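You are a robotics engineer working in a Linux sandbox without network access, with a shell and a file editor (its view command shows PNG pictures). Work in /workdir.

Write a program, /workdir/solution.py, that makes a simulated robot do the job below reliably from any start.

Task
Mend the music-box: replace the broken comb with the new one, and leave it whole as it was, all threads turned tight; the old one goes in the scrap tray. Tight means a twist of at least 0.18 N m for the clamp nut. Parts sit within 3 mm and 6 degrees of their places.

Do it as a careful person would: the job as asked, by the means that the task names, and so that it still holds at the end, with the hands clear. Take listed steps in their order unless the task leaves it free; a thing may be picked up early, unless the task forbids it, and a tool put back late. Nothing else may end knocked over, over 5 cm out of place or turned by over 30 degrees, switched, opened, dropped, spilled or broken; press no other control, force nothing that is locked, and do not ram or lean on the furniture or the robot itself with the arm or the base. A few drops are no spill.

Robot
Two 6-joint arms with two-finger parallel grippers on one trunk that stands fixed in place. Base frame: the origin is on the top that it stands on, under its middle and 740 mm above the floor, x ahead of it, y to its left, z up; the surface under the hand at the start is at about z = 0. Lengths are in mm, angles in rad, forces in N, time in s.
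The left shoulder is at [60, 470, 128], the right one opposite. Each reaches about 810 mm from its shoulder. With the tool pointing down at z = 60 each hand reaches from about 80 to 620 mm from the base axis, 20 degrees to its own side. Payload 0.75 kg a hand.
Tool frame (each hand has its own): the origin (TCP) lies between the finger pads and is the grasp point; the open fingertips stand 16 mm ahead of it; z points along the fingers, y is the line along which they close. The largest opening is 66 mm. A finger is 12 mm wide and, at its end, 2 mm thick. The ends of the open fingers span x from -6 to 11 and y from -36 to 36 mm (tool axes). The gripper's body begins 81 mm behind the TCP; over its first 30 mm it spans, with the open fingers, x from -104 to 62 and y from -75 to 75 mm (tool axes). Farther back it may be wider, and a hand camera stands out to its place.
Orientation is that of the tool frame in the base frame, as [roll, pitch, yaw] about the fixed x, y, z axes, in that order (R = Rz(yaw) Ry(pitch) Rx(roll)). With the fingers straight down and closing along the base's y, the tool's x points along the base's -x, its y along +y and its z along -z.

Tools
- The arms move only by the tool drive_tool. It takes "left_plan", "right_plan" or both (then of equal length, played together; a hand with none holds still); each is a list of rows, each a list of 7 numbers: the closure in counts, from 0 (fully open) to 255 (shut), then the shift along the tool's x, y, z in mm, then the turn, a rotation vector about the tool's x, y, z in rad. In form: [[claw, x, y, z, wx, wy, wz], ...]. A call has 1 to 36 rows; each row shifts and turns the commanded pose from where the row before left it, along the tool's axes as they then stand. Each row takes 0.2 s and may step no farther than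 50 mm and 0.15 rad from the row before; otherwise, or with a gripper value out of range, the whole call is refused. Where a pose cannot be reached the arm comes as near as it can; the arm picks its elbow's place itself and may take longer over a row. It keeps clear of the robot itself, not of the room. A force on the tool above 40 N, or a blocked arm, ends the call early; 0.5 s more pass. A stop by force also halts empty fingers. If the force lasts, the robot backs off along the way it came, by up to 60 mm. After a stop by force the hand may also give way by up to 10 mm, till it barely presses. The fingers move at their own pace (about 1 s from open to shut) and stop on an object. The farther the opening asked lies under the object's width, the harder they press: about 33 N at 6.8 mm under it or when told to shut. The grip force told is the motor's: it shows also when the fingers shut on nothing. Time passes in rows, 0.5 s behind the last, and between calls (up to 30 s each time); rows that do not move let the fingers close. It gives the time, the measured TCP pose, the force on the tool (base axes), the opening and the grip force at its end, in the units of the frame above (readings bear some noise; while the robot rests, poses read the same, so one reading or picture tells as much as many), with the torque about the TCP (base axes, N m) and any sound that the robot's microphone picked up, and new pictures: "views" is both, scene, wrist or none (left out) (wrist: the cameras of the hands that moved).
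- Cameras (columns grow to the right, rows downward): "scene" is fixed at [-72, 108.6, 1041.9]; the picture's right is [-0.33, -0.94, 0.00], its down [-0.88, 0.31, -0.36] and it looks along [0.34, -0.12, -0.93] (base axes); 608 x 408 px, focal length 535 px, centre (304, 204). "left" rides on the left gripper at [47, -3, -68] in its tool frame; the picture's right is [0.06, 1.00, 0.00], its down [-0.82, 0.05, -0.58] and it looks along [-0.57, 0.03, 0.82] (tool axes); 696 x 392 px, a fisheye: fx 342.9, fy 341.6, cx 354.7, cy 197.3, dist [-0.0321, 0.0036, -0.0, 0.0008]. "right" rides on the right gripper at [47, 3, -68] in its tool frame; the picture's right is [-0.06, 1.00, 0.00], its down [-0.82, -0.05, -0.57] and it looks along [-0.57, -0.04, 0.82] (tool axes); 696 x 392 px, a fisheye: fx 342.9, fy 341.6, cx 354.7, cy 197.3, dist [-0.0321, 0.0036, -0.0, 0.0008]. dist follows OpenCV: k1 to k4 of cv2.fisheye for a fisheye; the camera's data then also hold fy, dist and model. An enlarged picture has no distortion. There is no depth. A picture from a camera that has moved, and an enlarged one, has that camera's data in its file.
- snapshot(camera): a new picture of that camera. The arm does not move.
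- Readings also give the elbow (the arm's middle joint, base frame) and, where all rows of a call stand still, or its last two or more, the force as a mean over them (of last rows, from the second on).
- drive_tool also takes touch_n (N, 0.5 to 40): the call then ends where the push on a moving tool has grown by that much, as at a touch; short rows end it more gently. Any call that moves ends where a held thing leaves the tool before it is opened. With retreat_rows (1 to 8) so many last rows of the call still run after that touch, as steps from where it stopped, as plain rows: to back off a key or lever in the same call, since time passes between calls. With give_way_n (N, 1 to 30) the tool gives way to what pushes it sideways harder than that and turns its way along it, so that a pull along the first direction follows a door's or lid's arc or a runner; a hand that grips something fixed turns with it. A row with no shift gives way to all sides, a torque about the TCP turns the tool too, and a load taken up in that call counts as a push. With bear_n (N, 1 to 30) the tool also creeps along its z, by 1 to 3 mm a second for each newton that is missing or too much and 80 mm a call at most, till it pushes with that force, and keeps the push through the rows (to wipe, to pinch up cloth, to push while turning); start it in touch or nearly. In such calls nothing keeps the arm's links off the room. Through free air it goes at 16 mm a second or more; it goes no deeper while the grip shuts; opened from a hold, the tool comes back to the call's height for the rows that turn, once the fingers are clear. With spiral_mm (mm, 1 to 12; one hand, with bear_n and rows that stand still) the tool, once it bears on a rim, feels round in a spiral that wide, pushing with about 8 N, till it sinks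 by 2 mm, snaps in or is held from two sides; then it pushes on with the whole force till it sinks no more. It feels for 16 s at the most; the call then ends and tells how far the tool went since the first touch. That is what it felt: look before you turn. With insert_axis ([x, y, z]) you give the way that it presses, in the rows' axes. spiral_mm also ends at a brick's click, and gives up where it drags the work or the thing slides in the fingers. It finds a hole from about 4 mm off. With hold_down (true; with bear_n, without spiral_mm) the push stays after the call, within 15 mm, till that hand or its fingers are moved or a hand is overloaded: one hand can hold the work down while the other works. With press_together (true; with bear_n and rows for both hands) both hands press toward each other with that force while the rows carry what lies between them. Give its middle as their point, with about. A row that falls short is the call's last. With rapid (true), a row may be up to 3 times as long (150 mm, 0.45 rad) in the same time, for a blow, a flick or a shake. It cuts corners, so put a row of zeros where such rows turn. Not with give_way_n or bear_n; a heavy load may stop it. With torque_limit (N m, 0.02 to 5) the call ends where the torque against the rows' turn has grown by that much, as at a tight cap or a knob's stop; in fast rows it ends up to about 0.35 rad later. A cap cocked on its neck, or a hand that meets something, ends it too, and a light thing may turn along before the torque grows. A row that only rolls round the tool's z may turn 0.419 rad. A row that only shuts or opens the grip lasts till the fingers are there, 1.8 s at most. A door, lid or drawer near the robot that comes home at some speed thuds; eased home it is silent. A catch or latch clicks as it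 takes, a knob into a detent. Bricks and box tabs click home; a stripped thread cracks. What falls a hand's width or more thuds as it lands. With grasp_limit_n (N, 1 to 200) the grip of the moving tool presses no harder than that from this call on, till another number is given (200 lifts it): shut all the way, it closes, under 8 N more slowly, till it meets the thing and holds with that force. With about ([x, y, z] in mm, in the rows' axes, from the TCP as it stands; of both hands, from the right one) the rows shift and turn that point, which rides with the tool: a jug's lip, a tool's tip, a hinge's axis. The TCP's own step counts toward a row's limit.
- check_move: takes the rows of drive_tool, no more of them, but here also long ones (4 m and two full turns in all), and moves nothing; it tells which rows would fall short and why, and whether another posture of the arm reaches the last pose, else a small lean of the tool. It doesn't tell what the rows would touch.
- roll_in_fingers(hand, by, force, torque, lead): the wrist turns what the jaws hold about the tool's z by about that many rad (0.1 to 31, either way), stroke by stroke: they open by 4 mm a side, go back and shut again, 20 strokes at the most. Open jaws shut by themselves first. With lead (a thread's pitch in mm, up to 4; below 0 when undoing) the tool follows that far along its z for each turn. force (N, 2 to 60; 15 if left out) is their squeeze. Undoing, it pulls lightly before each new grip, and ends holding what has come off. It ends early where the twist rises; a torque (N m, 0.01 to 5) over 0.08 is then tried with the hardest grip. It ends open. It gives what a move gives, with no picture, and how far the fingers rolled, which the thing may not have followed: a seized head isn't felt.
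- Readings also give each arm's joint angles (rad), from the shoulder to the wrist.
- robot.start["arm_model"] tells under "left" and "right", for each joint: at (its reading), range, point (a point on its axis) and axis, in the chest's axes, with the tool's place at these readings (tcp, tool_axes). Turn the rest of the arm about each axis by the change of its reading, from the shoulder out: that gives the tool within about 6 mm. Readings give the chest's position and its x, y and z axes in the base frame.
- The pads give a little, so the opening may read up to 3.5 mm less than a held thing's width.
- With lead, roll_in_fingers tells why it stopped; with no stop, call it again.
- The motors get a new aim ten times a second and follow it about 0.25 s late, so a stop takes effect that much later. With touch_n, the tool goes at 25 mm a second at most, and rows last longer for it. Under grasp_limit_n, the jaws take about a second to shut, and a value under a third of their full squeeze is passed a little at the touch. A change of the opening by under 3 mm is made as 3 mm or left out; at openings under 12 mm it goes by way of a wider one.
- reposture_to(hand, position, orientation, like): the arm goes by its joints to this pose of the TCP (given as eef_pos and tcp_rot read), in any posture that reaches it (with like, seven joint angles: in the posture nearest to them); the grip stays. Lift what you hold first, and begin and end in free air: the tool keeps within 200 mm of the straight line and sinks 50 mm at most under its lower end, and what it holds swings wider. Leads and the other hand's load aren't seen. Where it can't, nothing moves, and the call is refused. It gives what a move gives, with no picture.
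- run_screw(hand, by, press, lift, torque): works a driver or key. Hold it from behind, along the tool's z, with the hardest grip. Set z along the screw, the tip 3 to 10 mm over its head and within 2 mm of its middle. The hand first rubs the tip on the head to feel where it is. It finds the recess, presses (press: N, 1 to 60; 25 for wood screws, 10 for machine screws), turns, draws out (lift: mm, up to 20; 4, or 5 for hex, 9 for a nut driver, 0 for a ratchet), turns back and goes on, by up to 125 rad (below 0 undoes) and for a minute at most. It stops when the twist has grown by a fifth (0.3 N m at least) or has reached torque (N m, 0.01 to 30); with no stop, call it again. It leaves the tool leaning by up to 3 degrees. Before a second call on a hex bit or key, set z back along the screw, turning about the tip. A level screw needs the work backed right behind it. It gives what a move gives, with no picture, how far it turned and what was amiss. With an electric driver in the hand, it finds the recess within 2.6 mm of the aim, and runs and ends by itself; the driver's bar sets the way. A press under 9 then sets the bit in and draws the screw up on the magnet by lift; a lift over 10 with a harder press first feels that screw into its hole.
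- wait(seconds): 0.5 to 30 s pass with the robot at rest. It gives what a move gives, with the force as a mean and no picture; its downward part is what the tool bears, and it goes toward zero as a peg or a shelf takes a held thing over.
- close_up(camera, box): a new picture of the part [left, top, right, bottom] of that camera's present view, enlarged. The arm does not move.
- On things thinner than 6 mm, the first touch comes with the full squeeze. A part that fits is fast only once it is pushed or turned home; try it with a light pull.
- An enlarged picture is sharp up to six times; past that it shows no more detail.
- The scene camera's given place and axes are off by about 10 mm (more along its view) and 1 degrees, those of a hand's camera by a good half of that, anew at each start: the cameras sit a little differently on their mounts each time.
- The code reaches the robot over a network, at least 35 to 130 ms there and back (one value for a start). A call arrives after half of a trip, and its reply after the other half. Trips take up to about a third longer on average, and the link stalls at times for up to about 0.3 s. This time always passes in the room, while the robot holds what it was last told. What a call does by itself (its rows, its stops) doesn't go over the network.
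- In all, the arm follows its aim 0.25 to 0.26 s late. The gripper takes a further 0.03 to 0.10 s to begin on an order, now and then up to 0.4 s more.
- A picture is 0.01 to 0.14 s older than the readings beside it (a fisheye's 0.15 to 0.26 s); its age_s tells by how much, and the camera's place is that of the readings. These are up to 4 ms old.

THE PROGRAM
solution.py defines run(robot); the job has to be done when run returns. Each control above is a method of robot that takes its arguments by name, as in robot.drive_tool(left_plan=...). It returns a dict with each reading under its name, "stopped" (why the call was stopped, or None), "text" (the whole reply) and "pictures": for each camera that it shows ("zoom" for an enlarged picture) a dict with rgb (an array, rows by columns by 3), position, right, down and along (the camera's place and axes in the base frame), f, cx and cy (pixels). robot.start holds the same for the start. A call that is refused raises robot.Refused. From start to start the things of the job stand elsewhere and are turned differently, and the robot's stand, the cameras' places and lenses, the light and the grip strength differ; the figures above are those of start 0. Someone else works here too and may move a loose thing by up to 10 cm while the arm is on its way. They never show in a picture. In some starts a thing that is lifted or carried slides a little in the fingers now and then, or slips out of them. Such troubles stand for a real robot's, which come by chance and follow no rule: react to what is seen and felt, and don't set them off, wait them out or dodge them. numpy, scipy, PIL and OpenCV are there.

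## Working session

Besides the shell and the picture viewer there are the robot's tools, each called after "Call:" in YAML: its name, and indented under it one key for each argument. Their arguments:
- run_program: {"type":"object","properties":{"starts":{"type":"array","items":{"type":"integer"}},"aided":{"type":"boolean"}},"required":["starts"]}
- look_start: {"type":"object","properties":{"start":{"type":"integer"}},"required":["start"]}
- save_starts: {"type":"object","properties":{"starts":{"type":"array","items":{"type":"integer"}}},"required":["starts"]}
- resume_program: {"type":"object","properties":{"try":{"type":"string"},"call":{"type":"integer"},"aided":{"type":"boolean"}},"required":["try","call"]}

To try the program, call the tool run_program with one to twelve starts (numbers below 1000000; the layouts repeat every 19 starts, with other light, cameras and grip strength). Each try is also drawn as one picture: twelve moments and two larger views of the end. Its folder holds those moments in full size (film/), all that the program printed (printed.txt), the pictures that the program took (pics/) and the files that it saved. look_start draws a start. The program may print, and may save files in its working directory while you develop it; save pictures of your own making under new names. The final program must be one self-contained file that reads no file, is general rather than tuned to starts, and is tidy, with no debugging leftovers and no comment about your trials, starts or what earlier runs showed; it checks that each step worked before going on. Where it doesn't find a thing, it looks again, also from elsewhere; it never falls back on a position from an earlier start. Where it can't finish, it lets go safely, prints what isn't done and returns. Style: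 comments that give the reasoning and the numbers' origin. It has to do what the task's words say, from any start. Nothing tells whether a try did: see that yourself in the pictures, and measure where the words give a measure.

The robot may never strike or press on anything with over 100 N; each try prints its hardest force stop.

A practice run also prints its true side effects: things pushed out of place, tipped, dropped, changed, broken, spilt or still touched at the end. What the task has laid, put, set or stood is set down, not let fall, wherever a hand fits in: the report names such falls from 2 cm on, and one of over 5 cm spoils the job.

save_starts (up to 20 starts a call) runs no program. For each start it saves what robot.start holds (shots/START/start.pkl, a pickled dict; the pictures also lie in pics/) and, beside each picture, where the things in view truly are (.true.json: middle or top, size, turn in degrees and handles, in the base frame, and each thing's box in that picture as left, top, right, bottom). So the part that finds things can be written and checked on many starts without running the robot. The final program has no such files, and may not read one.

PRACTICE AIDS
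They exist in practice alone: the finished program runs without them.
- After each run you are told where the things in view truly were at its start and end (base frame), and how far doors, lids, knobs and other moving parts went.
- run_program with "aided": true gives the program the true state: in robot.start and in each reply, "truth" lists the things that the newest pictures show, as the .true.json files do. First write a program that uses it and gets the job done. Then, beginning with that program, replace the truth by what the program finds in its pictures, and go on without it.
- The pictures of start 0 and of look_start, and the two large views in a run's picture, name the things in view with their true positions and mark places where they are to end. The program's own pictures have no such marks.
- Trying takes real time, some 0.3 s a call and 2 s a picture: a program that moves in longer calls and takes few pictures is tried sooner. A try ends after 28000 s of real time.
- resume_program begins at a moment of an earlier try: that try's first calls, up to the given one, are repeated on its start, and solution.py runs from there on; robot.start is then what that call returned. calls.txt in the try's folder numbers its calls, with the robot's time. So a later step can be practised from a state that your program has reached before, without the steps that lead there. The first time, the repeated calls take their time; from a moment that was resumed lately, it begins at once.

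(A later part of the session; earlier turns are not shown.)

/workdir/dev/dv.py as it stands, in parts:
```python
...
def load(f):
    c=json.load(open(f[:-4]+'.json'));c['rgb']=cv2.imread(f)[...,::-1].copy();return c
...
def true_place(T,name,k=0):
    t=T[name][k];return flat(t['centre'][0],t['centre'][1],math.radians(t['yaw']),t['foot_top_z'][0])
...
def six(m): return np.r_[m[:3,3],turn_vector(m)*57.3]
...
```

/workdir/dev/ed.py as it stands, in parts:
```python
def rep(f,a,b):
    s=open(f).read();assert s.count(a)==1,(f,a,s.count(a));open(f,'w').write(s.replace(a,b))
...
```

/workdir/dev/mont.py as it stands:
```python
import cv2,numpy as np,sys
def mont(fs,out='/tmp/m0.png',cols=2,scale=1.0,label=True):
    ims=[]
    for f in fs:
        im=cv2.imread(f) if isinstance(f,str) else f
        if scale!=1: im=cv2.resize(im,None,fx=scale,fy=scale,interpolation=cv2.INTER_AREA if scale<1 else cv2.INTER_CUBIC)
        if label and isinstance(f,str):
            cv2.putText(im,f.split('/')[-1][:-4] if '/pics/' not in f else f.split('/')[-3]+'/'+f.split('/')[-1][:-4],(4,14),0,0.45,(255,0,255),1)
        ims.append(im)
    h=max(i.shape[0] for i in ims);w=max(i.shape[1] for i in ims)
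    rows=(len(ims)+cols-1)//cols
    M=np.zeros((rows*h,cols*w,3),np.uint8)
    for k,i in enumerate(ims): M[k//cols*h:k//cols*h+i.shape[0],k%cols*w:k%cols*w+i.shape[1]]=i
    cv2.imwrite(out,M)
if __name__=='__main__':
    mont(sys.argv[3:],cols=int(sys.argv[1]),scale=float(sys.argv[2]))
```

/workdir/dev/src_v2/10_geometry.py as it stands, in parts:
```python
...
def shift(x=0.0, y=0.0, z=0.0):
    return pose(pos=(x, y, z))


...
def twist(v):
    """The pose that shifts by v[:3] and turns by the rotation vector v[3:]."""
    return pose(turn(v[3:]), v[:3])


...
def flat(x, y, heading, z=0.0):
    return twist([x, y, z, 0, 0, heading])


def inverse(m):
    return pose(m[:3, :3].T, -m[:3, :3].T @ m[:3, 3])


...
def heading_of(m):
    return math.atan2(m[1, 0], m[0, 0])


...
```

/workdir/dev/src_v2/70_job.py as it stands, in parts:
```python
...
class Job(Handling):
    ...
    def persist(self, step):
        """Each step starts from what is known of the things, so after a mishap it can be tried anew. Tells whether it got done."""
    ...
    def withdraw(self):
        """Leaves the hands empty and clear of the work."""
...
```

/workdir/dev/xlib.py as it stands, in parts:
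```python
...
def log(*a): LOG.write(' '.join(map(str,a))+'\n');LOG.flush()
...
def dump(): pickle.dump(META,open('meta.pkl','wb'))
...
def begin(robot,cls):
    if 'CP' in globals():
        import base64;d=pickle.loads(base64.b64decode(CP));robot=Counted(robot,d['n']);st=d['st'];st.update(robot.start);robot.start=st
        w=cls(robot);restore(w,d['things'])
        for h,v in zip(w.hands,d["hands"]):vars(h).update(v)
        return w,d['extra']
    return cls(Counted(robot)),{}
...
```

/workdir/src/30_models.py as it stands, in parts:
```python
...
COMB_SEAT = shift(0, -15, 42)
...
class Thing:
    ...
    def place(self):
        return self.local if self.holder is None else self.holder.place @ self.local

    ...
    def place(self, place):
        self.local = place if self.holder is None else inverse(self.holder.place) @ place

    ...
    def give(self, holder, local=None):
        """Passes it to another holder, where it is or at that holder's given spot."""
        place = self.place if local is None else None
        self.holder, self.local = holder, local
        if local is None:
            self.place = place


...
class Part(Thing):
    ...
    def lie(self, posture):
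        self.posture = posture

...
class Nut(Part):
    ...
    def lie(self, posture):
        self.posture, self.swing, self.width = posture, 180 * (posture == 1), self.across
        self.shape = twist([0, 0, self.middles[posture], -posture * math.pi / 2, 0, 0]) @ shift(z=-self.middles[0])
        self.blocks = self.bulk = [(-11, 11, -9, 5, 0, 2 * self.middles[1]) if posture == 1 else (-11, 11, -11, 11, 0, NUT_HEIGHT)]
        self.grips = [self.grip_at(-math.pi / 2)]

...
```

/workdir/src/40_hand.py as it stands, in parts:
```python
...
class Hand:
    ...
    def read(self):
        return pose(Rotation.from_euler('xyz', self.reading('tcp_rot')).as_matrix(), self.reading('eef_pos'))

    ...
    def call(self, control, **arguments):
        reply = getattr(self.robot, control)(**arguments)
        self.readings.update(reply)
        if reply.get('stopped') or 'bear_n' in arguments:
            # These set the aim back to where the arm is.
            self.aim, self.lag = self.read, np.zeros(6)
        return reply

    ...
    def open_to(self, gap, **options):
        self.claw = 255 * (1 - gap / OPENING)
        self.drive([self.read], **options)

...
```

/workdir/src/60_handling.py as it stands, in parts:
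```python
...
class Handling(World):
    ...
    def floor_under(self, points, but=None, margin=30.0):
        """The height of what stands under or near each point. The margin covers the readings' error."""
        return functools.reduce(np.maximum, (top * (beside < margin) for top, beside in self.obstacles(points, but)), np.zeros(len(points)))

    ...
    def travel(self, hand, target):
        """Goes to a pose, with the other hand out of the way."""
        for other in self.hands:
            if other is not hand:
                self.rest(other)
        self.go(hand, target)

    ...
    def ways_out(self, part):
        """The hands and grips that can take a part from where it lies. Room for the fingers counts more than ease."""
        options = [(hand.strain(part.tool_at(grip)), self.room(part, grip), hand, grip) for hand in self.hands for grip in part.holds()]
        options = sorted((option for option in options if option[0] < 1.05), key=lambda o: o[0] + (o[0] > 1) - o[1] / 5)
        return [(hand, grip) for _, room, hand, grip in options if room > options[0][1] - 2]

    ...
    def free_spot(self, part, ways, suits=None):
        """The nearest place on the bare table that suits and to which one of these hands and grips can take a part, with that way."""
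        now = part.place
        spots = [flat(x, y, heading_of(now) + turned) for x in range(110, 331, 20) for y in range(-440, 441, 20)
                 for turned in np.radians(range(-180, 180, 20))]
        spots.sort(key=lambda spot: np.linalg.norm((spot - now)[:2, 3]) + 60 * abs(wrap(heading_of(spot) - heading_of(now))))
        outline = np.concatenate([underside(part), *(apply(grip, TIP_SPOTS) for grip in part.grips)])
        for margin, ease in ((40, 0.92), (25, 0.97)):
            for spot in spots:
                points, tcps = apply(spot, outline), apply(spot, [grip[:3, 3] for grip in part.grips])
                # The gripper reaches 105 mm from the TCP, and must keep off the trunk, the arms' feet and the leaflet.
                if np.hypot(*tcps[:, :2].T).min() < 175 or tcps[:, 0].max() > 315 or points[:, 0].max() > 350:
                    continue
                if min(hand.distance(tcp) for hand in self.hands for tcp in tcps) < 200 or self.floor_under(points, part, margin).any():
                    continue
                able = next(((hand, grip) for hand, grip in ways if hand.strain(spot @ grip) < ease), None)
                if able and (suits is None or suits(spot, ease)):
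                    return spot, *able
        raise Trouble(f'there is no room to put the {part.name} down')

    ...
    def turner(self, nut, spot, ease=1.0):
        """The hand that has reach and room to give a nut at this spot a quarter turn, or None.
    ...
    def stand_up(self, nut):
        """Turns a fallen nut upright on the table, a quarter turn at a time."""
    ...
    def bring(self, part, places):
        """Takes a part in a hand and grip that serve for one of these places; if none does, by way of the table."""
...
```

```bash
cd /workdir && cat src/70_job.py; cat dev/build.sh dev/x9.py dev/xlib.py dev/cp.sh dev/lg.sh; cat dev/plan.py
```

```text
# ---------------------------------------------------------------- the job

# The thread's pitch, and how far a nut travels on it.
PITCH, THREAD = 1.0, 6.0
# A stroke of the wrist runs from this roll to its opposite.
STROKE = 2.3
# The 0.18 N m asked for and a third more, as the reckoned torque is rough. The pads slip at about 0.35 N m, and
# they then walk off the nut, so they must not be asked for that much.
TIGHT = 0.24
ATTEMPTS = 8


class Job(Handling):

    def get_ready(self):
        """Finds everything before anything is taken apart."""
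        for hand in self.hands:
            self.rest(hand)
        for hand in self.hands:
            if not hand.calibrated:
                hand.calibrate()
        for thing in (self.box, self.tray, self.new):
            if not thing.known:
                self.locate(thing)

    def way_to_nut(self, nut):
        ways = self.ways(nut, [nut.place, self.box.place @ nut.rest])
        if not ways:
            raise Trouble(f"the {nut.name} is out of the hands' reach")
        return ways[0]

    def regrip(self, hand, nut, roll):
        """Takes a new grip on a nut at that roll of the wrist."""
        hand.open_to(nut.width + 12)
        hand.roll(roll - hand.roll_for(hand.read))
        off = (nut.place @ nut.grips[0] - hand.tool)[:3, 3]
        self.note(hand, 'regrip', nut, off)
        # Each stroke centres the hand on the nut, so only a drift in height has to be made up.
        if abs(off[2]) > 2:
            hand.nudge(z=math.copysign(1.2, off[2]))
        hand.open_to(0)
        if abs(hand.gap - nut.width) > 2.5:
            raise Trouble(f'the jaws shut to {hand.gap:.1f} mm on the {nut.name}')

    def stroke(self, hand, nut, roll, **options):
        """Turns a nut till the wrist is at that roll. Tells how far it went and whether the torque stopped it."""
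        start = hand.roll_for(hand.read)
        stopped = hand.roll(roll - start, rise=PITCH * (roll - start) / math.tau, **options)
        turned = hand.roll_for(hand.read) - start
        nut.local = shift(z=PITCH * turned / math.tau) @ nut.local
        self.note(hand, 'stroke', nut, np.r_[turned, nut.raised, hand.gap])
        if hand.gap < nut.width - 4 or stopped and 'torque' not in stopped:
            raise Trouble(f'the fingers have come off the {nut.name}')
        return abs(turned), bool(stopped)

    def comes_off(self, hand):
        """Pulls at a nut, with too little force to move the box. Friction alone reads as up to 9 N while the arm rises."""
        start, told = hand.read[2, 3], hand.aim[2, 3]
        while hand.reading('force')[2] > -13 and hand.aim[2, 3] - told < 22:
            hand.nudge(z=2.5, step=1.25)
            self.note(hand, 'pull', self.box, np.r_[hand.read[2, 3] - start])
            if hand.read[2, 3] - start > 3.5:
                return True
        hand.nudge(z=hand.read[2, 3] - hand.aim[2, 3], step=3)
        return False

    def unscrew(self, hand, nut):
        """Turns a nut off its stud, and ends holding it."""
        hand.relax()
        for _ in range(15):
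            self.regrip(hand, nut, -STROKE)
            if nut.raised < THREAD - 1:
                self.stroke(hand, nut, STROKE)
                continue
            # A nut that is pressed down sticks at the end of its thread.
            hand.nudge(z=3)
            self.stroke(hand, nut, STROKE, torque_limit=TIGHT)
            if nut.raised < THREAD + 0.3:
                hand.nudge(z=-3)
            elif self.comes_off(hand):
                nut.give(hand, inverse(nut.grips[0]))
                nut.as_gripped = nut.local
                self.lift(hand, 10)
                return
        raise Trouble(f'the {nut.name} does not come off')

    def take_off(self, nut):
        if not nut.on_studs:
            # One that has fallen on the box or into the tray must not stay in the way.
            if nut.holder and np.linalg.norm((nut.place - self.box.place @ nut.rest)[:3, 3]) > 15:
                self.lay_aside(nut, [self.box.place @ nut.seat])
            return
        hand, grip = self.way_to_nut(nut)
        self.reach_for(hand, nut, grip)
        self.unscrew(hand, nut)

        def over_rest(height):
            return shift(z=height) @ self.box.place @ nut.rest @ inverse(nut.local)
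        self.travel(hand, over_rest(50))
        self.line_up(hand, self.box, lambda: over_rest(12), lambda off: np.abs(off / [3, 3, 5, 0.03, 0.03, 0.3]).max())
        self.set_down(hand, self.box.place @ nut.rest, self.box)
        self.find(hand, nut)

    def take_off_bar(self):
        if self.bar.holder is self.box:
            self.lay_aside(self.bar, [self.box.place @ BAR_SEAT])

    def scrap(self):
        comb = self.old
        if comb.holder is not self.tray or tilt_of(comb.local) > 0.1:
            spots = [flat(0, 0, turned, TRAY_FLOOR) @ shift(0, 5) for turned in (0, math.pi)]
            hand, grip, place = self.bring(comb, [self.tray.place @ spot for spot in spots])
            # The fingers need room at the end where they hold it.
            spot = inverse(self.tray.place) @ place @ shift(-7 * np.sign(grip[0, 3]))

            def over_tray(height):
                return shift(z=height) @ self.tray.place @ spot @ inverse(comb.local)
            self.travel(hand, over_tray(65) @ shift(45))
            self.line_up(hand, self.tray, lambda: over_tray(35), lambda off: np.abs(off / [4, 4, 8, 0.04, 0.04, 0.05]).max())
            self.set_down(hand, self.tray.place @ spot, self.tray)
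            self.find(hand, comb)

    def hole_miss(self, part, seat):
        """How far the worse of a held part's holes is from where it would be on that seat."""
        holes = apply(inverse(part.seat), [[end * STUD_X, STUD_Y, part.seat[2, 3]] for end in (-1, 1)])
        if isinstance(part, Nut):
            holes = np.zeros((1, 3))
        miss = apply(inverse(self.box.place) @ part.place, holes) - apply(seat, holes)
        self.note(part.holder, 'holes', part, miss.ravel())
        return np.linalg.norm(miss[:, :2], axis=1).max()

    def hold_over_studs(self, hand, part, seat):
        def hover():
            return self.box.place @ shift(z=STUD_TOP + 4 - seat[2, 3]) @ seat @ inverse(part.local)
        self.line_up(hand, self.box, hover, lambda off: max(self.hole_miss(part, seat) / 0.7, abs(off[2]) / 2.5))

    def thread_on(self, hand, part):
        """Lowers the held comb or bar over the studs onto its seat.

        The holes leave half a millimetre, and the pictures can be off by one more. What sight leaves over is found by feel.
        """
        height = part.seat[2, 3]

        def is_down():
            self.see(hand, self.box)
            return self.hole_miss(part, part.seat) < 2.5 and part.place[2, 3] < height + 3.5

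        for _ in range(3):
            self.hold_over_studs(hand, part, part.seat)
            for _ in range(2):
                self.lower(hand, height - 4)
                if not height + 3.5 < self.foot(hand) < STUD_TOP - 4:
                    break
            if is_down():
                return
            hand.feel_down()
            if is_down():
                return
            self.lift(hand, STUD_TOP + 8 - self.foot(hand))
        raise Trouble(f'the {part.name} does not go onto the studs')

    def mount(self, part):
        if not part.seated:
            hand, grip, seat = self.bring(part, [self.box.place @ part.seat])
            self.travel(hand, shift(z=96 - seat[2, 3]) @ seat @ inverse(part.local) @ shift(120 - abs(grip[0, 3])))
            self.thread_on(hand, part)
            part.give(self.box, part.seat)
            self.let_go(hand, part)
            self.find(hand, part)
        if not part.seated:
            raise Trouble(f'the {part.name} is not right down on its seat')

    def start_thread(self, hand, nut):
        """Sets the held nut on its stud and gives it a first turn. The jaws stay shut till a pull shows that it has caught.

        The stud's tip finds the hole from 2 mm off. A miss is most likely along the camera's view, the box's y.
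        """
        for aside in ((0, 0), (0, 1.2), (0, -1.2), (0, 0), (1.2, 0), (-1.2, 0)):
            self.hold_over_studs(hand, nut, shift(*aside) @ nut.seat)
            self.lower(hand, nut.seat[2, 3] + THREAD - 4)
            # A nut that stands on the stud's tip is 2 mm higher than one that has gone on. Pressing would cock it.
            self.see(hand, self.box)
            self.note(hand, 'touch', nut, (inverse(self.box.place @ nut.seat) @ nut.place)[:3, 3])
            if nut.place[2, 3] > nut.seat[2, 3] + THREAD + 1.7:
                hand.nudge(z=8)
                continue
            hand.nudge(z=-2)
            angle = max(-1.5, 0.1 - ROLL_LIMIT - hand.roll_for(hand.read))
            hand.roll(angle, step=0.2, torque_limit=TIGHT)
            self.check_hold(hand)
            if not self.comes_off(hand):
                nut.give(self.box, shift(z=THREAD + PITCH * angle / math.tau) @ nut.seat)
                return
            hand.nudge(z=6)
            hand.roll(-angle)
        raise Trouble(f'the {nut.name} does not catch on its thread')

    def screw_down(self, hand, nut):
        """Turns a nut in till the torque stops the hand."""
        for _ in range(12):
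            self.regrip(hand, nut, STROKE)
            # A stop comes a quarter of a second late, so the last turn is made slowly.
            if self.stroke(hand, nut, -STROKE, step=0.15 if nut.raised < 1.6 else 0.35, torque_limit=TIGHT)[1]:
                return
        raise Trouble(f'the {nut.name} does not get tight')

    def screw_on(self, nut):
        if nut.on_studs:
            hand, grip = self.way_to_nut(nut)
        else:
            self.stand_up(nut)
            hand, grip, seat = self.bring(nut, [self.box.place @ nut.seat])
            self.travel(hand, shift(z=28) @ seat @ inverse(nut.local))
            self.start_thread(hand, nut)
            self.screw_down(hand, nut)
            self.let_go(hand, nut)
        # It is tight if it is seen on its seat, and a new, well centred grip meets the torque at once.
        for _ in range(4):
            self.travel(hand, shift(z=25) @ nut.place @ grip)
            self.reach_for(hand, nut, grip)
            seated = nut.seated
            hand.open_to(0)
            turned, stopped = self.stroke(hand, nut, hand.roll_for(hand.read) - 0.7, step=0.06, torque_limit=TIGHT)
            if not stopped:
                self.screw_down(hand, nut)
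            self.let_go(hand, nut)
            if stopped and seated:
                return
        raise Trouble(f'the {nut.name} does not go down to the bar')

    def steps(self):
        return [('find the box, the tray and the new comb', self.get_ready),
                *[(f'take off the {nut.name}', functools.partial(self.take_off, nut)) for nut in self.nuts],
                ('take off the clamp bar', self.take_off_bar),
                ('put the broken comb in the scrap tray', self.scrap),
                ('fit the new comb', functools.partial(self.mount, self.new)),
                ('put back the clamp bar', functools.partial(self.mount, self.bar)),
                *[(f'tighten the {nut.name}', functools.partial(self.screw_on, nut)) for nut in self.nuts[::-1]]]

    def persist(self, step):
        """Each step starts from what is known of the things, so after a mishap it can be tried anew. Tells whether it got done."""
        for attempt in range(ATTEMPTS):
            try:
                if attempt:
                    self.recover()
                step()
                return True
            except (Trouble, self.left.robot.Refused) as trouble:
                print(f'Trouble: {trouble}.')
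        return False

    def withdraw(self):
        """Leaves the hands empty and clear of the work."""
        for _ in range(3):
            try:
                self.free_hands()
                for hand in self.hands:
                    self.rest(hand)
                return
            except (Trouble, self.left.robot.Refused) as trouble:
                print(f'Trouble: {trouble}.')


def run(robot):
    job = Job(robot)
    to_do = job.steps()
    while to_do and job.persist(to_do[0][1]):
        to_do.pop(0)
    job.withdraw()
    print('Not done: ' + '; '.join(name for name, _ in to_do) + '.' if to_do else 'The music-box is mended.')
#!/bin/sh
# build.sh            -> real program;  build.sh dev/xN.py -> library + experiment
cd /workdir
if [ -z "$1" ]; then cat src/*.py | grep -v '^ *self\.note(' > solution.py; else cat src/*.py dev/xlib.py "$@" > solution.py; fi
python -m py_compile solution.py
import traceback,builtins
def run(robot):
    w,X=begin(robot,Job);steps=w.steps()
    def p(*a):
        builtins.print(f'[{k}@{w.left.robot.n}]',*a);log('!!!!',*a)
    globals()['print']=p
    try:
        for k,(name,step) in enumerate(steps):
            if k<X.get('k',0): continue
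            checkpoint(str(k),w,k=k);log('=====',k,name)
            if not w.persist(step): print('GAVE UP');break
            tr(w.left,'comb','bar','nut','box')
        else: print('DONE')
        w.withdraw()
    except Exception as e:
        print('CRASH',repr(e));log(traceback.format_exc())
    finally: dump()

import pickle,sys
np.set_printoptions(precision=2,suppress=True,linewidth=220)
def things(r):
    d={}
    for t in r.get('truth',[]): d.setdefault(t['name'],[]).append(t)
    return d
def true_place(T,name,k=0):
    t=T[name][k];return flat(t['centre'][0],t['centre'][1],math.radians(t['yaw']),t['foot_top_z'][0])
def six(m): return np.r_[m[:3,3],turn_vector(m)*57.3]
def diff(a,b): return np.r_[a[:3,3]-b[:3,3],turn_vector(a[:3,:3]@b[:3,:3].T)*57.3]
LOG=open('log.txt','w')
def log(*a): LOG.write(' '.join(map(str,a))+'\n');LOG.flush()
def say(h,tag,p=log):
    p(f"{tag} t={h.readings['time']} tool={h.tool[:3,3]} F={h.reading('force')} T={h.reading('wrist_torque')} gap={h.gap} gf={h.reading('grasp_force')} stop={h.readings['stopped']}")
META=[]
def dump(): pickle.dump(META,open('meta.pkl','wb'))
def state(w):
    who=lambda x: None if x is None else x.side if isinstance(x,Hand) else 'box' if isinstance(x,Box) else 'tray'
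    return [(who(t.holder),t.local,who(t.seen_by),getattr(t,'as_gripped',None),getattr(t,'posture',0),who(t.lost_by)) for t in w.things]
def restore(w,st):
    W={None:None,'tray':w.tray,'box':w.box,'left':w.left,'right':w.right}
    for t,(h,l,s,g,*e) in zip(w.things,st):
        t.holder=W[h];t.local=l;t.seen_by=W[s];t.as_gripped=g
        if e and isinstance(t,Part): t.lie(e[0])
class Counted:
    def __init__(s,robot,n=0): s.r=robot;s.n=n;s.start=robot.start;s.Refused=robot.Refused
    def __getattr__(s,k):
        f=getattr(s.r,k)
        def g(**a):
            s.n+=1;r=f(**a)
            extra=[l for l in r['text'].split('\n') if l and not l.startswith(('stops so far','left_','right_','time','chest','left joints','right joints','Picture','picture'))]
            if k not in('snapshot','close_up') and extra: log('   [%d %s]'%(s.n,k),' | '.join(extra).replace('the commanded pose','CP').replace('the force on the tool changed by as much as was asked','TOUCH')[:170])
            return r
        return g
def checkpoint(name,w,**extra):
    r=w.left.robot
    d=dict(n=r.n,st={k:v for k,v in w.left.readings.items() if k!='pictures'},hands=[{k:v for k,v in vars(h).items() if k not in('robot','readings')} for h in w.hands],things=state(w),extra=extra)
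    pickle.dump(d,open(f'cp_{name}.pkl','wb'));log('CHECKPOINT',name,r.n)
def begin(robot,cls):
    if 'CP' in globals():
        import base64;d=pickle.loads(base64.b64decode(CP));robot=Counted(robot,d['n']);st=d['st'];st.update(robot.start);robot.start=st
        w=cls(robot);restore(w,d['things'])
        for h,v in zip(w.hands,d["hands"]):vars(h).update(v)
        return w,d['extra']
    return cls(Counted(robot)),{}
def tr(h,*names,p=log):
    p('   truth',[(t['name'],t['centre'],t['yaw'],t['tilt']) for t in h.readings.get('truth',[]) if any(n in t['name'] for n in names) and 'centre' in t])
_hlook=Hand.look
def _l(h):
    v=_hlook(h);META.append(dict(n=h.robot.n,side=h.side,pic=v.picture,camera=v.camera,clear=np.packbits(h.without_fingers(v).clear),tool=h.tool,read=h.read,mount=h.mount,gap=h.gap,truth=h.readings.get('truth'),fits=[]));return v
Hand.look=_l

def _note(w,h,tag,t,f):
    if tag=='fallen':
        META[-1]['things']=state(w);META[-1]['fallen']=(w.things.index(t),f[:8]);META[-1]['box']=w.box.place
        log(f'  #{len(META)-1} fallen {h.side[0]} {t.name}',*[f'| {s:.2f} p{k} {p[:3,3].round(0)} h{heading_of(p)*57.3:.0f} t{tilt_of(p)*57.3:.0f}' for s,k,p in f[:3]]);tr(h,t.name.split()[-1]);return
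    if not isinstance(f,Fit):
        log(f'  {tag} {t.name}',f if tag!='nestle' and tag!='down' else f*[1,1,1,57,57,57],'F',h.reading('force'),'T',h.reading('wrist_torque'),'z',round(h.tool[2,3],1));return
    META[-1]['things']=state(w);META[-1]['fits'].append((w.things.index(t),f.place,f.score))
    head=f'  #{len(META)-1} t={h.readings["time"]:.0f} {tag} {h.side[0]} {t.name} {f.score:.2f} n={f.count}'
    if tag=='held':
        g=min(t.grips+([t.turning_grip()] if isinstance(t,Nut) else []),key=lambda g:np.linalg.norm(six(g@t.local)))
        log(head,six(inverse(g)@inverse(f.place)@h.tool).round(1),'gap',h.gap)
    elif tag=='fallen': log(head,six(f.place).round(1));tr(h,t.name.split()[-1])
    elif tag=='part': log(head,six(inverse(w.box.place@t.seat)@f.place).round(1))
    else: log(head,'d',diff(inverse(f.place)@h.tool,inverse(t.place)@h.tool).round(1),'tcp',(inverse(f.place)@h.tool)[:3,3].round(1),'sp',(f.spread[:3]).round(2))
World.note=_note
#!/bin/sh
# cp.sh runs/NNN/cp_x.pkl : append the checkpoint to solution.py
python - "$1" <<'P'
import sys,base64,pickle
b=open(sys.argv[1],'rb').read();open('/workdir/solution.py','a').write('\nCP=%r\n'%base64.b64encode(b));print('resume at call',pickle.loads(b)['n'])
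P
#!/bin/sh
# lg.sh RUN FROM TO : compact log of steps FROM..TO
awk "/===== $2/{p=1} /===== $(($3+1))/{p=0} p" /workdir/runs/$1/log.txt | sed 's/music-box/box/; s/clamp //; s/   */ /g; s/\[ /[/g; s/ sp \[.*//; s/stops so far: [0-9]*, the hardest at [0-9]* N//; s/-0\. /0 /g; s/\. / /g' | grep -vE '^ truth|^CHECK|^ \[[0-9]+ [a-z_]+\] *$' | cut -c1-160
exec(open('dev/dv.py').read())
import time
Job.note=lambda *a:None
class R:
    def __init__(s,k): s.start=pickle.load(open(f'/workdir/shots/{k}/start.pkl','rb'))
for k in range(19):
    r=R(k);w=Job(r);T={}
    for f in glob.glob(f'shots/{k}/pics/*.true.json'):
        d=json.load(open(f));d=d if isinstance(d,list) else d.get('things',d)
        for t in d: T.setdefault(t['name'],[t])
    if not all(n in T for n in('musical box','scrap tray','new comb')): print(k,'missing',list(T));continue
    w.box.place=true_place(T,'musical box');w.tray.place=true_place(T,'scrap tray');w.new.place=true_place(T,'new comb')
    o=[];t0=time.time()
    def S(h,g,*P): return f"{h.side[0]}{max(h.strain(p@g) for p in P):.2f}"
    SU=lambda part,onward:lambda spot,ease:any(h.strain(spot@g)<ease for p in onward for h,g in w.ways(part,[spot,p]))
    try:
        for n in w.nuts: h,g=w.way_to_nut(n);o.append(S(h,g,n.place,w.box.place@n.rest));n.local=n.rest
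        spot,h,g=w.free_spot(w.bar,w.ways_out(w.bar),SU(w.bar,[w.box.place@BAR_SEAT]));o.append(f"bar {S(h,g,w.bar.place,spot)} d{np.linalg.norm((spot-w.bar.place)[:2,3]):.0f}");w.bar.give(None,spot)
        for part,places in((w.old,[w.tray.place@flat(0,0,t,4) for t in(0,math.pi)]),(w.new,[w.box.place@COMB_SEAT])):
            op=lambda:[(*way,p) for p in places for way in w.ways(part,[part.place,p]) if w.room(part,way[1])>-1]
            if not op():
                spot,h,g=w.free_spot(part,w.ways_out(part),SU(part,places));o.append(f"RELAY {S(h,g,part.place,spot)} {spot[:2,3]} {wrap(heading_of(spot)-heading_of(part.place))*57:.0f}");part.give(None,spot)
            h,g,p=min(op(),key=lambda o:max(o[0].strain(o[2]@o[1]),o[0].strain(part.place@o[1])));o.append(part.name[:3]+' '+S(h,g,part.place,p));part.give(None,p)
        w.old.give(w.tray,flat(0,0,0,4));w.new.give(w.box,COMB_SEAT);w.bar.give(w.box,BAR_SEAT)
        for n in w.nuts:
            o.append(f'room{w.room(n,n.grips[0]):.0f}');n.lie(2);spot,h,g=w.free_spot(n,w.ways_out(n),lambda s,e:w.turner(n,s,e-.05));t=w.turner(n,spot);o.append(f'flip {h.side[0]}{t.side[0]} {spot[:2,3]} {t.roll_for(spot@n.turning_grip()):.1f}')
    except Trouble as e: o.append(str(e))
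    print(k,' | '.join(o),f'{time.time()-t0:.1f}s')
```

```bash
cd /workdir && cat dev/dv.py dev/ed.py && cat > dev/plan2.py <<'E'
exec(open('dev/dv.py').read())
import time
Job.note=lambda *a:None
class R:
    def __init__(s,k): s.start=pickle.load(open(f'/workdir/shots/{k}/start.pkl','rb'))
for k in (2,3,7):
    r=R(k);w=Job(r);T={}
    for f in glob.glob(f'shots/{k}/pics/*.true.json'):
        d=json.load(open(f));d=d if isinstance(d,list) else d.get('things',d)
        for t in d: T.setdefault(t['name'],[t])
    w.box.place=true_place(T,'musical box');w.tray.place=true_place(T,'scrap tray')
    print(k,six(w.box.place),six(w.tray.place),[h.shoulder for h in w.hands])
    w.old.give(w.tray,flat(0,0,0,4));w.new.give(w.box,COMB_SEAT)
    n=w.nuts[0];n.local=n.rest;n.lie(2)
    print([(h.side,round(heading_of(g),1)) for h,g in w.ways_out(n)])
    for x in range(390,100,-20):
        row=''
        for y in range(500,-501,-20):
            hs={w.turner(n,flat(x,y,t),.87) for t in np.radians(range(0,360,20))}-{None}
            c='B' if len(hs)==2 else hs.pop().side[0] if hs else '.'
            if w.floor_under(np.array([[x,y,0.]]),n,0).any(): c='#'
            row+=c
        print(x,row)
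E
python dev/plan2.py
```

```text
import sys,glob,pickle,json
sys.path.insert(0,'/workdir/dev')
for _f in sorted(glob.glob('/workdir/src/*.py')): exec(compile(open(_f).read(),_f,'exec'))
from mont import mont
np.set_printoptions(precision=2,suppress=True,linewidth=200)
def load(f):
    c=json.load(open(f[:-4]+'.json'));c['rgb']=cv2.imread(f)[...,::-1].copy();return c
def metas():
    for f in sorted(glob.glob('runs/009_start*/meta.pkl')):
        yield int(f.split('start')[1].split('/')[0]),pickle.load(open(f,'rb'))
def draw(view,items,scale=2,crop=None,text='',gamma=1.0):
    im=view.picture['rgb'][...,::-1].copy()
    if gamma!=1: im=(255*(im/255.)**gamma).astype(np.uint8)
    im[view.clear==0]=im[view.clear==0]*.8+np.array([40,0,0])
    im=cv2.resize(im,None,fx=scale,fy=scale,interpolation=cv2.INTER_CUBIC)
    for model,place in items:
        e=model(view.eye(place))
        if not len(e): continue
        at,n=view.trace(place,e);off,fd=view.find_edges(at,n,e.kind,1.5);sh=view.shows(at)
        for u,o,f,s in zip(at,off,fd,sh):
            if s: cv2.circle(im,tuple(int(round(v*16)) for v in (u+.5)*scale-.5),int(16*max(1,scale*.6)),(0,255,0) if f and abs(o)<1 else (255,0,255),-1,cv2.LINE_AA,4)
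    if crop: im=im[int(crop[1]*scale):int(crop[3]*scale),int(crop[0]*scale):int(crop[2]*scale)].copy()
    cv2.putText(im,text,(4,16),0,.5,(255,0,0),2)
    return im
def true_place(T,name,k=0):
    t=T[name][k];return flat(t['centre'][0],t['centre'][1],math.radians(t['yaw']),t['foot_top_z'][0])
def meta(run):
    out=[]
    for x in pickle.load(open(f'runs/{run}/meta.pkl','rb')):
        v=View(x['pic'],x['camera']);v.clear=np.unpackbits(x['clear'])[:v.clear.size].reshape(v.clear.shape);x['view']=v;out.append(x)
    return out
def six(m): return np.r_[m[:3,3],turn_vector(m)*57.3]
def mkthings(comb='old',bar=True,nuts=(-1,1),parked=()):
    box=Thing('box',box_edges,[BED,*WORKS]);box.local=np.eye(4);T=[box]
    if comb:
        c=Thing('comb',functools.partial(comb_edges,LESS_RED|DARKER if comb=='old' else WARMER|DARKER),[COMB_BACK,COMB_TEETH]);c.give(box,COMB_SEAT);T.append(c)
    if bar:
        c=Thing('bar',bar_edges,[BAR]);c.give(box,BAR_SEAT);T.append(c)
    for e in nuts:
        c=Thing('nut',nut_edges,[NUT]);c.give(box,NUT_SEATS[e]);T.append(c)
    return T

def getp(k):
    return globals()[k] if isinstance(k,str) else globals()[k[0]][k[1]]
def setp(k,v):
    if isinstance(k,str): globals()[k]=v;return
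    b=list(globals()[k[0]]);b[k[1]]=v
    if len(k)>2: b[k[2]]=-v
    globals()[k[0]]=tuple(b)
def bundle(items,free,reaches=(3,2,1.5,1.5),doubt=(20,20,20,.06,.06,.06)):
    """items: [views,model,place]; dims are module constants"""
    nud=np.diag([.01]*3+[1e-4]*3);nf=len(free)
    for reach in reaches:
        H=np.eye(nf)*.05;g=np.zeros(nf);keep=[];tot=good=0;ss=[]
        for vs,m,p in items:
            R=[]
            for v in vs:
                eye=v.eye(p);e0=m(eye);sel=v.shows(v.seen(p,e0.points));e=e0[sel]
                if len(e)<5: continue
                at,n=v.trace(p,e);off,fd=v.find_edges(at,n,e.kind,reach)
                Jp=np.stack([((v.seen(p@twist(k),e.points)-at)*n).sum(1)/k.sum() for k in nud],1);Jd=[]
                for k in free:
                    o=getp(k);setp(k,o+1e-5);e1=m(eye);setp(k,o)
                    Jd.append(((v.seen(p,e1.points[sel])-at)*n).sum(1)/1e-5 if len(e1)==len(e0) else np.zeros(len(e)))
                R.append((Jp,np.array(Jd).T,off,fd,fd*e.weight/(1+(off/(.35*reach))**2)**2))
            Jp,Jd,off,fd,w=(np.concatenate(c) for c in zip(*R))
            A=Jp.T@(w[:,None]*Jp)+np.diag(np.array(doubt)**-2.)*.5;B=Jp.T@(w[:,None]*Jd);b=Jp.T@(w*off)
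            H+=Jd.T@(w[:,None]*Jd)-B.T@np.linalg.solve(A,B);g+=Jd.T@(w*off)-B.T@np.linalg.solve(A,b)
            keep.append((A,B,b));tot+=len(off);good+=(fd&(abs(off)<1)).sum();ss+=list(abs(off[fd]))
        d=np.linalg.solve(H,g)
        for k,x in zip(free,d):setp(k,getp(k)+x)
        for it,k in zip(items,keep): it[2]=it[2]@twist(np.linalg.solve(k[0],k[2]-k[1]@d))
        print(reach,round(good/tot,3),round(np.median(ss),3),{str(k):round(float(getp(k)),2) for k in free})
class _R:
    def __init__(s): s.start=pickle.load(open('/workdir/shots/0/start.pkl','rb'))
def world(x):
    w=World(_R())
    for t,(h,l,*_) in zip(w.things,x['things']): t.holder={None:None,'tray':w.tray,'box':w.box,'left':w.left,'right':w.right}[h];t.local=l
    for t,e in zip(w.things,x['things']):
        if len(e)>4:
            t.lost_by=e[5]
            if isinstance(t,Part): t.lie(e[4])
    class H: place=x['tool']
    for t in w.things:
        if t.holder is getattr(w,x['side']): t.holder=H
    return w
def show(run,idx,scale=1.,crop=None,gamma=1.):
    M=meta(run);out=[]
    for i in idx:
        if i>=len(M): continue
        x=M[i];items=[];v=x['view']
        if 'things' in x:
            w=world(x);items=[(w.model(w.things[k]),p) for k,p,_ in x['fits']]
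        out.append(draw(v,items,scale,crop,text=f"{run} #{i} "+' '.join(f'{s:.2f}' for *_,s in x['fits']),gamma=gamma))
    return out
def rep(f,a,b):
    s=open(f).read();assert s.count(a)==1,(f,a,s.count(a));open(f,'w').write(s.replace(a,b))
def cut(f,a,b,new):
    s=open(f).read();assert s.count(a)==1,(f,a,s.count(a));i=s.index(a);j=s.index(b,i) if b else len(s);open(f,'w').write(s[:i]+new+s[j:])
G,V,M,H,S,A,J=('/workdir/src/'+n+'.py' for n in('10_geometry','20_vision','30_models','40_hand','50_sight','60_handling','70_job'))
2 [208.    96.     0.     0.     0.   -88.01] [311.   406.     0.     0.     0.   -73.01] [array([ 59.81, 470.02]), array([  60.19, -469.98])]
[('left', -2.9), ('left', -2.6), ('left', 3.1), ('left', -2.4), ('left', 2.9), ('left', -2.1), ('left', -1.6), ('left', 1.8), ('left', 2.1), ('left', 2.4), ('left', 2.6), ('left', -1.8), ('left', -1.3), ('left', 1.6), ('left', -1.0), ('left', -0.8), ('left', 1.3), ('left', -0.5), ('left', -0.3), ('left', 1.0), ('left', 0.8), ('left', 0.0)]
390 .......##..........................................
370 ....#####..........................................
350 #########..........................................
330 ##########.............................rrrrrrrrr...
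310 .#########.........................rrrrrrrrrrrrr...
290 .#########..............####.......rrrrrrrrrrrrr...
270 .#########...###############.......rrrrrrrrrrrrr...
250 .#####.......###############.....rrrrrrrrrrrr......
230 ..#..........###############....rrrrrrrrrrr........
210 .............###############....rrrrrrrrrr.........
190 .............###############..rrrrrrrrrrr..........
170 ...........l.###############.....rrrrrrr...........
150 .............###############....rrrrrrrr...........
130 .............##########...........rrrrr............
110 ..................................rrrrr............
3 [ 234.   -164.      0.      0.      0.    -76.01] [211. 210.   0.   0.   0. -58.] [array([ 59.9, 469.9]), array([  59.9, -470.1])]
[('right', -1.6), ('right', -0.8), ('right', -0.5), ('right', -0.3), ('right', 0.0), ('right', 0.3), ('right', 0.5), ('right', 0.8), ('right', -2.4), ('right', -2.1), ('right', -1.8), ('right', 1.3), ('right', -1.3), ('right', -2.6), ('right', 1.6), ('right', -1.0), ('right', 1.0), ('right', -2.9), ('right', 1.8), ('right', 3.1), ('right', 2.1), ('left', -1.6), ('left', -0.8), ('left', -0.5), ('left', 0.5), ('left', 0.8), ('left', 1.6), ('left', 1.8), ('left', 2.1), ('left', 2.4), ('left', 2.6), ('left', 2.9), ('left', 3.1), ('left', -2.9), ('left', -2.6), ('left', -2.4), ('left', -2.1), ('left', -1.8), ('left', 1.3), ('left', -1.3), ('left', -1.0), ('left', 1.0), ('left', 0.3), ('right', 2.9), ('right', 2.4), ('left', -0.3)]
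390 ...................................................
370 ...................................................
350 ...................................................
330 ...l.................................###...........
310 ................ll...............#######...........
290 ..............l###lll........############..........
270 ..............####lll.....###############..........
250 ............#######lll....###############..........
230 ..........##########ll....###############..........
210 ..........##########ll....################.........
190 ..........#########ll......##############..........
170 ...........#######.........##########..............
150 ...........l####...........######..................
130 ............###............##......................
110 ...................................................
7 [ 241.     16.      0.     -0.     -0.   -115.01] [280.   338.     0.    -0.    -0.   -96.01] [array([ 59.81, 470.12]), array([  60.19, -469.88])]
[('left', -1.6), ('left', -0.8), ('left', -0.5), ('left', 2.4), ('left', 2.6), ('left', 2.9), ('left', 3.1), ('left', -2.9), ('left', -2.6), ('left', -2.4), ('left', -2.1), ('left', -1.8), ('left', -0.3), ('left', 2.1), ('left', -1.3), ('left', -1.0), ('left', 0.0), ('left', 1.8), ('left', 0.3), ('left', 1.6), ('left', 0.5), ('left', 1.3)]
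390 ...................................................
370 ...................#...............................
350 ....##.............###.............................
330 ....#########......######................rrrrrrr...
310 ....#########.....#########.............rrrrrrrr...
290 ....#########.....###########.........rrrrrrrrrr...
270 ....#########....##############.......rrrrrrrrrr...
250 ....#########lll.################....rrrrrrrr......
230 ....#########...#################...rrrrrrr........
210 ...........##......#############..rrrrrrrr.........
190 .....................###########..rrrrrrr..........
170 .......................########...rrrrrr...........
150 .........................######..r.rrrrr...........
130 ...........................###....rrrrr............
110 .............................#.....rrrr............
```

```bash
cd /workdir && python - <<'E'
exec(open('dev/ed.py').read())
rep(A,"((40, 0.92), (25, 0.97))","((40, 0.92), (25, 0.97), (10, 1.02))")
E
python dev/plan.py
```

```text
0 l0.85 | r0.74 | bar r0.76 d157 | bro l0.81 | new r0.71 | room5 | flip rr [ 130. -200.] -1.5 | room5 | flip rr [ 130. -200.] -1.5 2.1s
1 l0.71 | l0.83 | bar l0.72 d111 | bro l0.80 | new r0.98 | room5 | flip ll [170. 240.] -1.1 | room5 | flip rr [ 190. -100.] -1.7 1.7s
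2 l0.63 | l0.85 | bar r0.97 d258 | bro l0.80 | new r0.92 | room5 | flip lr [ 210. -100.] -1.1 | room5 | flip rr [ 210. -120.] -1.1 9.3s
3 r0.71 | r0.70 | bar r0.77 d93 | RELAY r0.92 [130.  80.] -159 | bro l0.71 | new r0.92 | room5 | flip rl [230.  60.] 1.1 | room5 | flip rl [230.  60.] 1.1 18.9s
4 r0.90 | r0.68 | bar r0.71 d134 | bro l0.96 | new r0.83 | room5 | flip rr [ 210. -320.] -1.3 | room5 | flip rr [ 210. -320.] -1.3 2.7s
5 l0.87 | r0.78 | bar r0.80 d137 | bro l0.94 | new r0.75 | room5 | flip rr [ 150. -200.] -1.7 | room5 | flip rr [ 190. -240.] -1.1 2.4s
6 r0.84 | r0.69 | bar r0.70 d112 | bro l0.97 | new r0.85 | room5 | flip rr [ 190. -240.] -1.7 | room5 | flip rr [ 210. -280.] -1.2 2.2s
7 l0.77 | r0.85 | bar l0.79 d141 | bro l0.77 | new r0.82 | room5 | there is no room to put the left nut down 10.7s
8 l0.83 | r0.81 | bar l0.85 d190 | bro l0.79 | new r0.93 | room5 | flip ll [130. 180.] 1.9 | room5 | flip rr [ 210. -220.] -1.1 1.5s
9 r0.85 | r0.75 | bar r0.76 d121 | bro l0.93 | new r0.97 | room5 | flip rr [ 190. -200.] -1.8 | room5 | flip rr [ 230. -220.] -1.3 2.2s
10 l0.86 | r0.81 | bar l0.88 d137 | bro l0.84 | RELAY r0.96 [ 230. -320.] 20 | new r0.92 | room5 | flip ll [170. 120.] 1.9 | room5 | flip rr [ 210. -220.] -1.4 1.3s
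11 l0.86 | r0.87 | bar r0.87 d118 | bro l0.83 | new r0.85 | room5 | flip rr [ 110. -160.] -1.0 | room5 | flip rr [ 250. -160.] -1.3 2.0s
12 l0.87 | r0.74 | bar l0.88 d173 | bro l0.85 | new r0.75 | room5 | flip ll [150. 160.] 1.7 | room5 | flip rr [ 230. -320.] -1.6 2.1s
13 l0.85 | r0.79 | bar l0.86 d157 | bro l0.83 | new r0.76 | room5 | flip rr [ 110. -220.] -1.7 | room5 | flip rr [ 110. -220.] -1.7 2.6s
14 r0.77 | r0.60 | bar r0.75 d106 | bro l0.97 | new r0.89 | room5 | flip rr [ 270. -380.] -1.4 | room5 | flip rr [ 270. -380.] -1.4 6.1s
15 r0.91 | r0.74 | bar l0.94 d159 | bro l0.91 | new r1.00 | room5 | flip ll [190. 100.] 1.5 | room5 | flip rr [ 250. -340.] -1.3 1.8s
16 l0.82 | r0.78 | bar r0.79 d149 | bro l0.83 | new r0.89 | room5 | flip ll [110. 220.] 1.9 | room5 | flip rr [ 150. -200.] -1.4 1.2s
17 l0.82 | r0.79 | bar r0.81 d197 | bro l0.79 | RELAY r0.86 [ 250. -280.] -40 | new r0.86 | room5 | flip rr [ 210. -240.] -1.0 | room5 | flip rr [ 210. -240.] -1.0 2.8s
18 l0.96 | r0.82 | bar r0.83 d113 | bro l0.93 | new r0.79 | room5 | flip rr [ 130. -160.] -1.0 | room5 | flip rr [ 250. -220.] -1.3 1.7s
```

```bash
cd /workdir && cat dev/x19.py && cat > dev/x20.py <<'E'
import traceback,builtins
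def run(robot):
    w,X=begin(robot,Job)
    def p(*a):
        builtins.print(f'[@{w.left.robot.n}]',*a);log('!!!!',*a)
    globals()['print']=p
    rng=np.random.default_rng(SEED)
    nut=w.nuts[1]
    try:
        for i in range(ROUNDS):
            log('=====',i)
            def prep():
                w.stand_up(nut)
                hand,grip,seat=w.bring(nut,[w.box.place@nut.seat])
                d=rng.uniform([-30,-10,20],[45,35,40])
                target=w.box.place@shift(*d)@nut.seat@inverse(nut.local)
                w.travel(hand,target@twist([0,0,0,0,rng.uniform(0,.6),0]))
                hand.open_to(40);hand.call('wait',seconds=1)
                nut.give(None);nut.lost_by=hand
                print('dropped from',d.round(0))
            if not w.persist(prep): print('GAVE UP');break
            if not w.persist(w.recover): print('GAVE UP');break
            T=[t for t in w.left.readings.get('truth',[]) if 'nut' in t['name']]
            print('found p',nut.posture,'holder',nut.holder and nut.holder.name,six(nut.place).round(0),'truth',[(t['centre'],t['tilt']) for t in T])
        w.persist(lambda:w.stand_up(nut))
        w.withdraw()
    except Exception as e:
        print('CRASH',repr(e));log(traceback.format_exc())
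    finally: dump()
SEED,ROUNDS=1,3
E
sh dev/build.sh dev/x20.py && sh dev/cp.sh runs/029_start12/cp_7.pkl
```

```text
import traceback
def run(robot):
    w,X=begin(robot,Job);nut=w.nuts[1];h=w.right
    try:
        w.take(h,nut,nut.grips[0])
        at=np.array([330,-330,0]);hd=h.bearing(at)+math.pi/2
        w.travel(h,downward([330,-330,60],hd));w.set_down(h,flat(330,-330,0));tr(h,'nut',p=print)
        h.open_to(66)
        def P(z,pitch,back=0): return downward([330,-330,z],hd)@twist([0,0,0,0,math.radians(pitch),0])@shift(0,0,-back)
        def zoom():
            v=h.look();c=v.seen(np.eye(4),np.array([[330,-330,7.]]))[0];print('nut px',c,h.reading('joint angles'))
            robot.close_up(camera='right',box=[int(c[0]-100),int(max(0,c[1]-70)),int(c[0]+100),int(min(390,c[1]+70))])
        for pitch in(0,35,-35,-48):
            h.glide([h.as_read(P(30,pitch,20))]);zoom()
        h.glide([h.as_read(P(100,0))])
        l=w.left;w.go(l,downward([330,-20,200],math.pi/2));l.glide([l.as_read(downward([330,-60,150],math.pi/2)@twist([0,0,0,0,-.7,0]))])
        h.glide([h.as_read(downward([330,-330,60],math.pi))]);l.look();l.glide([l.as_read(downward([330,-20,200],math.pi/2))]);w.rest(l)
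        for pitch in(0,40,48,56,-50,-58,-66):
            p=shift(-50,-25)@P(70,pitch);h.glide([h.as_read(p)])
            for _ in range(3):
                s=h.nudge(z=-(h.tool[2,3]+5),step=2,touch_n=7)
                print(pitch,'z',h.tool[2,3].round(1),'true pitch',np.degrees(math.acos(-h.tool[2,2])).round(1),h.reading('force'),h.reading('wrist_torque'),bool(s))
                if h.reading('force')[2]>2 : break
            h.nudge(z=40)
    except Exception as e: print('CRASH',repr(e));log(traceback.format_exc())
    finally: dump()
resume at call 383
```

Call:
resume_program:
  try: "029_start12"
  call: 383
  aided: true

```text
start 12: the program ran to its end; ended at 1119 s after 365 calls; force stops 0; side effects: none; picture: runs/034_start12/film.png
truly, at the start (base frame, mm): musical box middle [213.0, -53.0, 40.0], turned -124.0 degrees; new comb middle [338.0, -339.0, 5.0], turned -47.0 degrees; clamp bar middle [183.0, -33.0, 56.0], turned -124.0 degrees; clamp nut middle [206.0, 2.0, 67.0], turned -124.0 degrees; clamp nut middle [159.0, -68.0, 67.0], turned -124.0 degrees; broken comb middle [200.0, -45.0, 47.0], turned -124.0 degrees; scrap tray inside top [354.0, 283.0, 4.0], turned -86.0 degrees; scrap tray middle [354.0, 283.0, 13.0], turned -86.0 degrees; leaflet middle [616.0, 15.0, 133.0], turned -97.0 degrees
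truly, at the end (base frame, mm): musical box middle [210.0, -42.0, 40.0], turned -123.0 degrees; new comb middle [198.0, -34.0, 47.0], turned -123.0 degrees; clamp bar middle [179.0, -22.0, 56.0], turned -123.0 degrees; clamp nut middle [232.0, 57.0, 33.0], turned -101.0 degrees; clamp nut middle [53.0, 78.0, 7.0], turned 80.0 degrees; broken comb middle [364.0, 278.0, 9.0], turned -85.0 degrees; scrap tray inside top [354.0, 283.0, 4.0], turned -86.0 degrees; scrap tray middle [354.0, 283.0, 13.0], turned -86.0 degrees
[@414] dropped from [ 8. 33. 23.]
[@423] found p 0 holder music-box [ 176.  -68.   53.   -7.   13. -121.] truth [([232.0, 57.0, 33.0], 0), ([174.0, -70.0, 60.0], 12)]
[@485] Trouble: the right nut is not where it was.
[@515] dropped from [-7.  9. 37.]
[@524] found p 2 holder music-box [ 203.  -72.   51.   -0.   -0. -121.] truth [([232.0, 57.0, 33.0], 0), ([200.0, -74.0, 59.0], 180)]
[@698] dropped from [11. -9. 35.]
[@745] found p 0 holder music-box [ 499. -109.   -4.  -43.   27. -123.] truth [([232.0, 57.0, 33.0], 0), ([53.0, 78.0, 7.0], 0)]
```

```bash
cd /workdir && sh dev/lg.sh 034_start12 0 0 | head -120
```

```text
===== 0
 #0 t=586 see r box 0.86 n=555 d [11.4 2 -1.1 -0.8 -0.1 -0.3] tcp [107.8 -32.5 197.3]
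 #0 t=586 part r right nut 0.86 n=111 [55.1 -0.3 -33.8 0 0 0 ]
 #1 t=590 see r box 0.79 n=358 d [-0.7 -0.8 1.1 0.2 0.1 -0.9] tcp [98.1 -37.3 93.4]
 #1 t=590 part r right nut 0.88 n=113 [55.1 -0.3 -33.8 0 0 0 ]
 #2 t=594 see r box 0.62 n=204 d [0.3 -0.4 0.4 0.4 0.5 0 ] tcp [95.9 -36.3 61.6]
 #2 t=594 part r right nut 0.91 n=118 [55.2 -0.2 -33.8 0 0 0 ]
 #3 t=599 see r box 0.66 n=218 d [-0.4 -0.2 0 0.2 0 0 ] tcp [95.9 -36.4 62.8]
 #3 t=599 part r right nut 0.90 n=117 [55.2 -0.2 -33.8 0 0 0 ]
 #4 t=603 see r box 0.66 n=208 d [0.1 0.1 0 0 0 0 ] tcp [97.1 -36 62.1]
 #4 t=603 part r right nut 0.91 n=118 [55.2 -0.2 -33.8 0 0 0 ]
 down right nut [0.03 0.38 -0.06 -0.07 0.01 -0.06] F [0.5 1.7 4.8] T [-0.22 0.05 -0.02] z 46.8
 #5 t=608 held r right nut 0.90 n=117 [0 0.1 0.2 0.2 0.5 0 ] gap 23.5
 #6 t=611 held r right nut 0.89 n=116 [0 0.1 0.2 0.2 0.6 0 ] gap 23.5
 #7 t=616 held r right nut 0.91 n=118 [0 0.1 0.2 0.2 0.6 0 ] gap 23.5
!!!! dropped from [8 33 23.]
 #8 t=629 see r box 0.86 n=466 d [0.6 0 -0.5 -0.7 -0.6 1.2] tcp [50.9 -40.2 207.8]
 #8 fallen r right nut | 0.91 p0 [176 -68 54.] h-121 t11 | 0.88 p0 [178 -69 49.] h-121 t8 | 0.48 p2 [200 -132 51.] h-121 t3
 #9 t=634 see r box 0.86 n=420 d [-0.7 -0.2 0.2 -0.3 -0.1 -0.6] tcp [40.8 -42.7 128.5]
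 #9 fallen r right nut | 0.84 p0 [176 -68 53.] h-121 t12 | 0.83 p0 [177 -69 52.] h-121 t11 | 0.60 p0 [182 -72 44.] h-121 t7
!!!! found p 0 holder box [176 -68 53 -7 13 -121.] truth [([232.0, 57.0, 33.0], 0), ([174.0, -70.0, 60.0], 12)]
```

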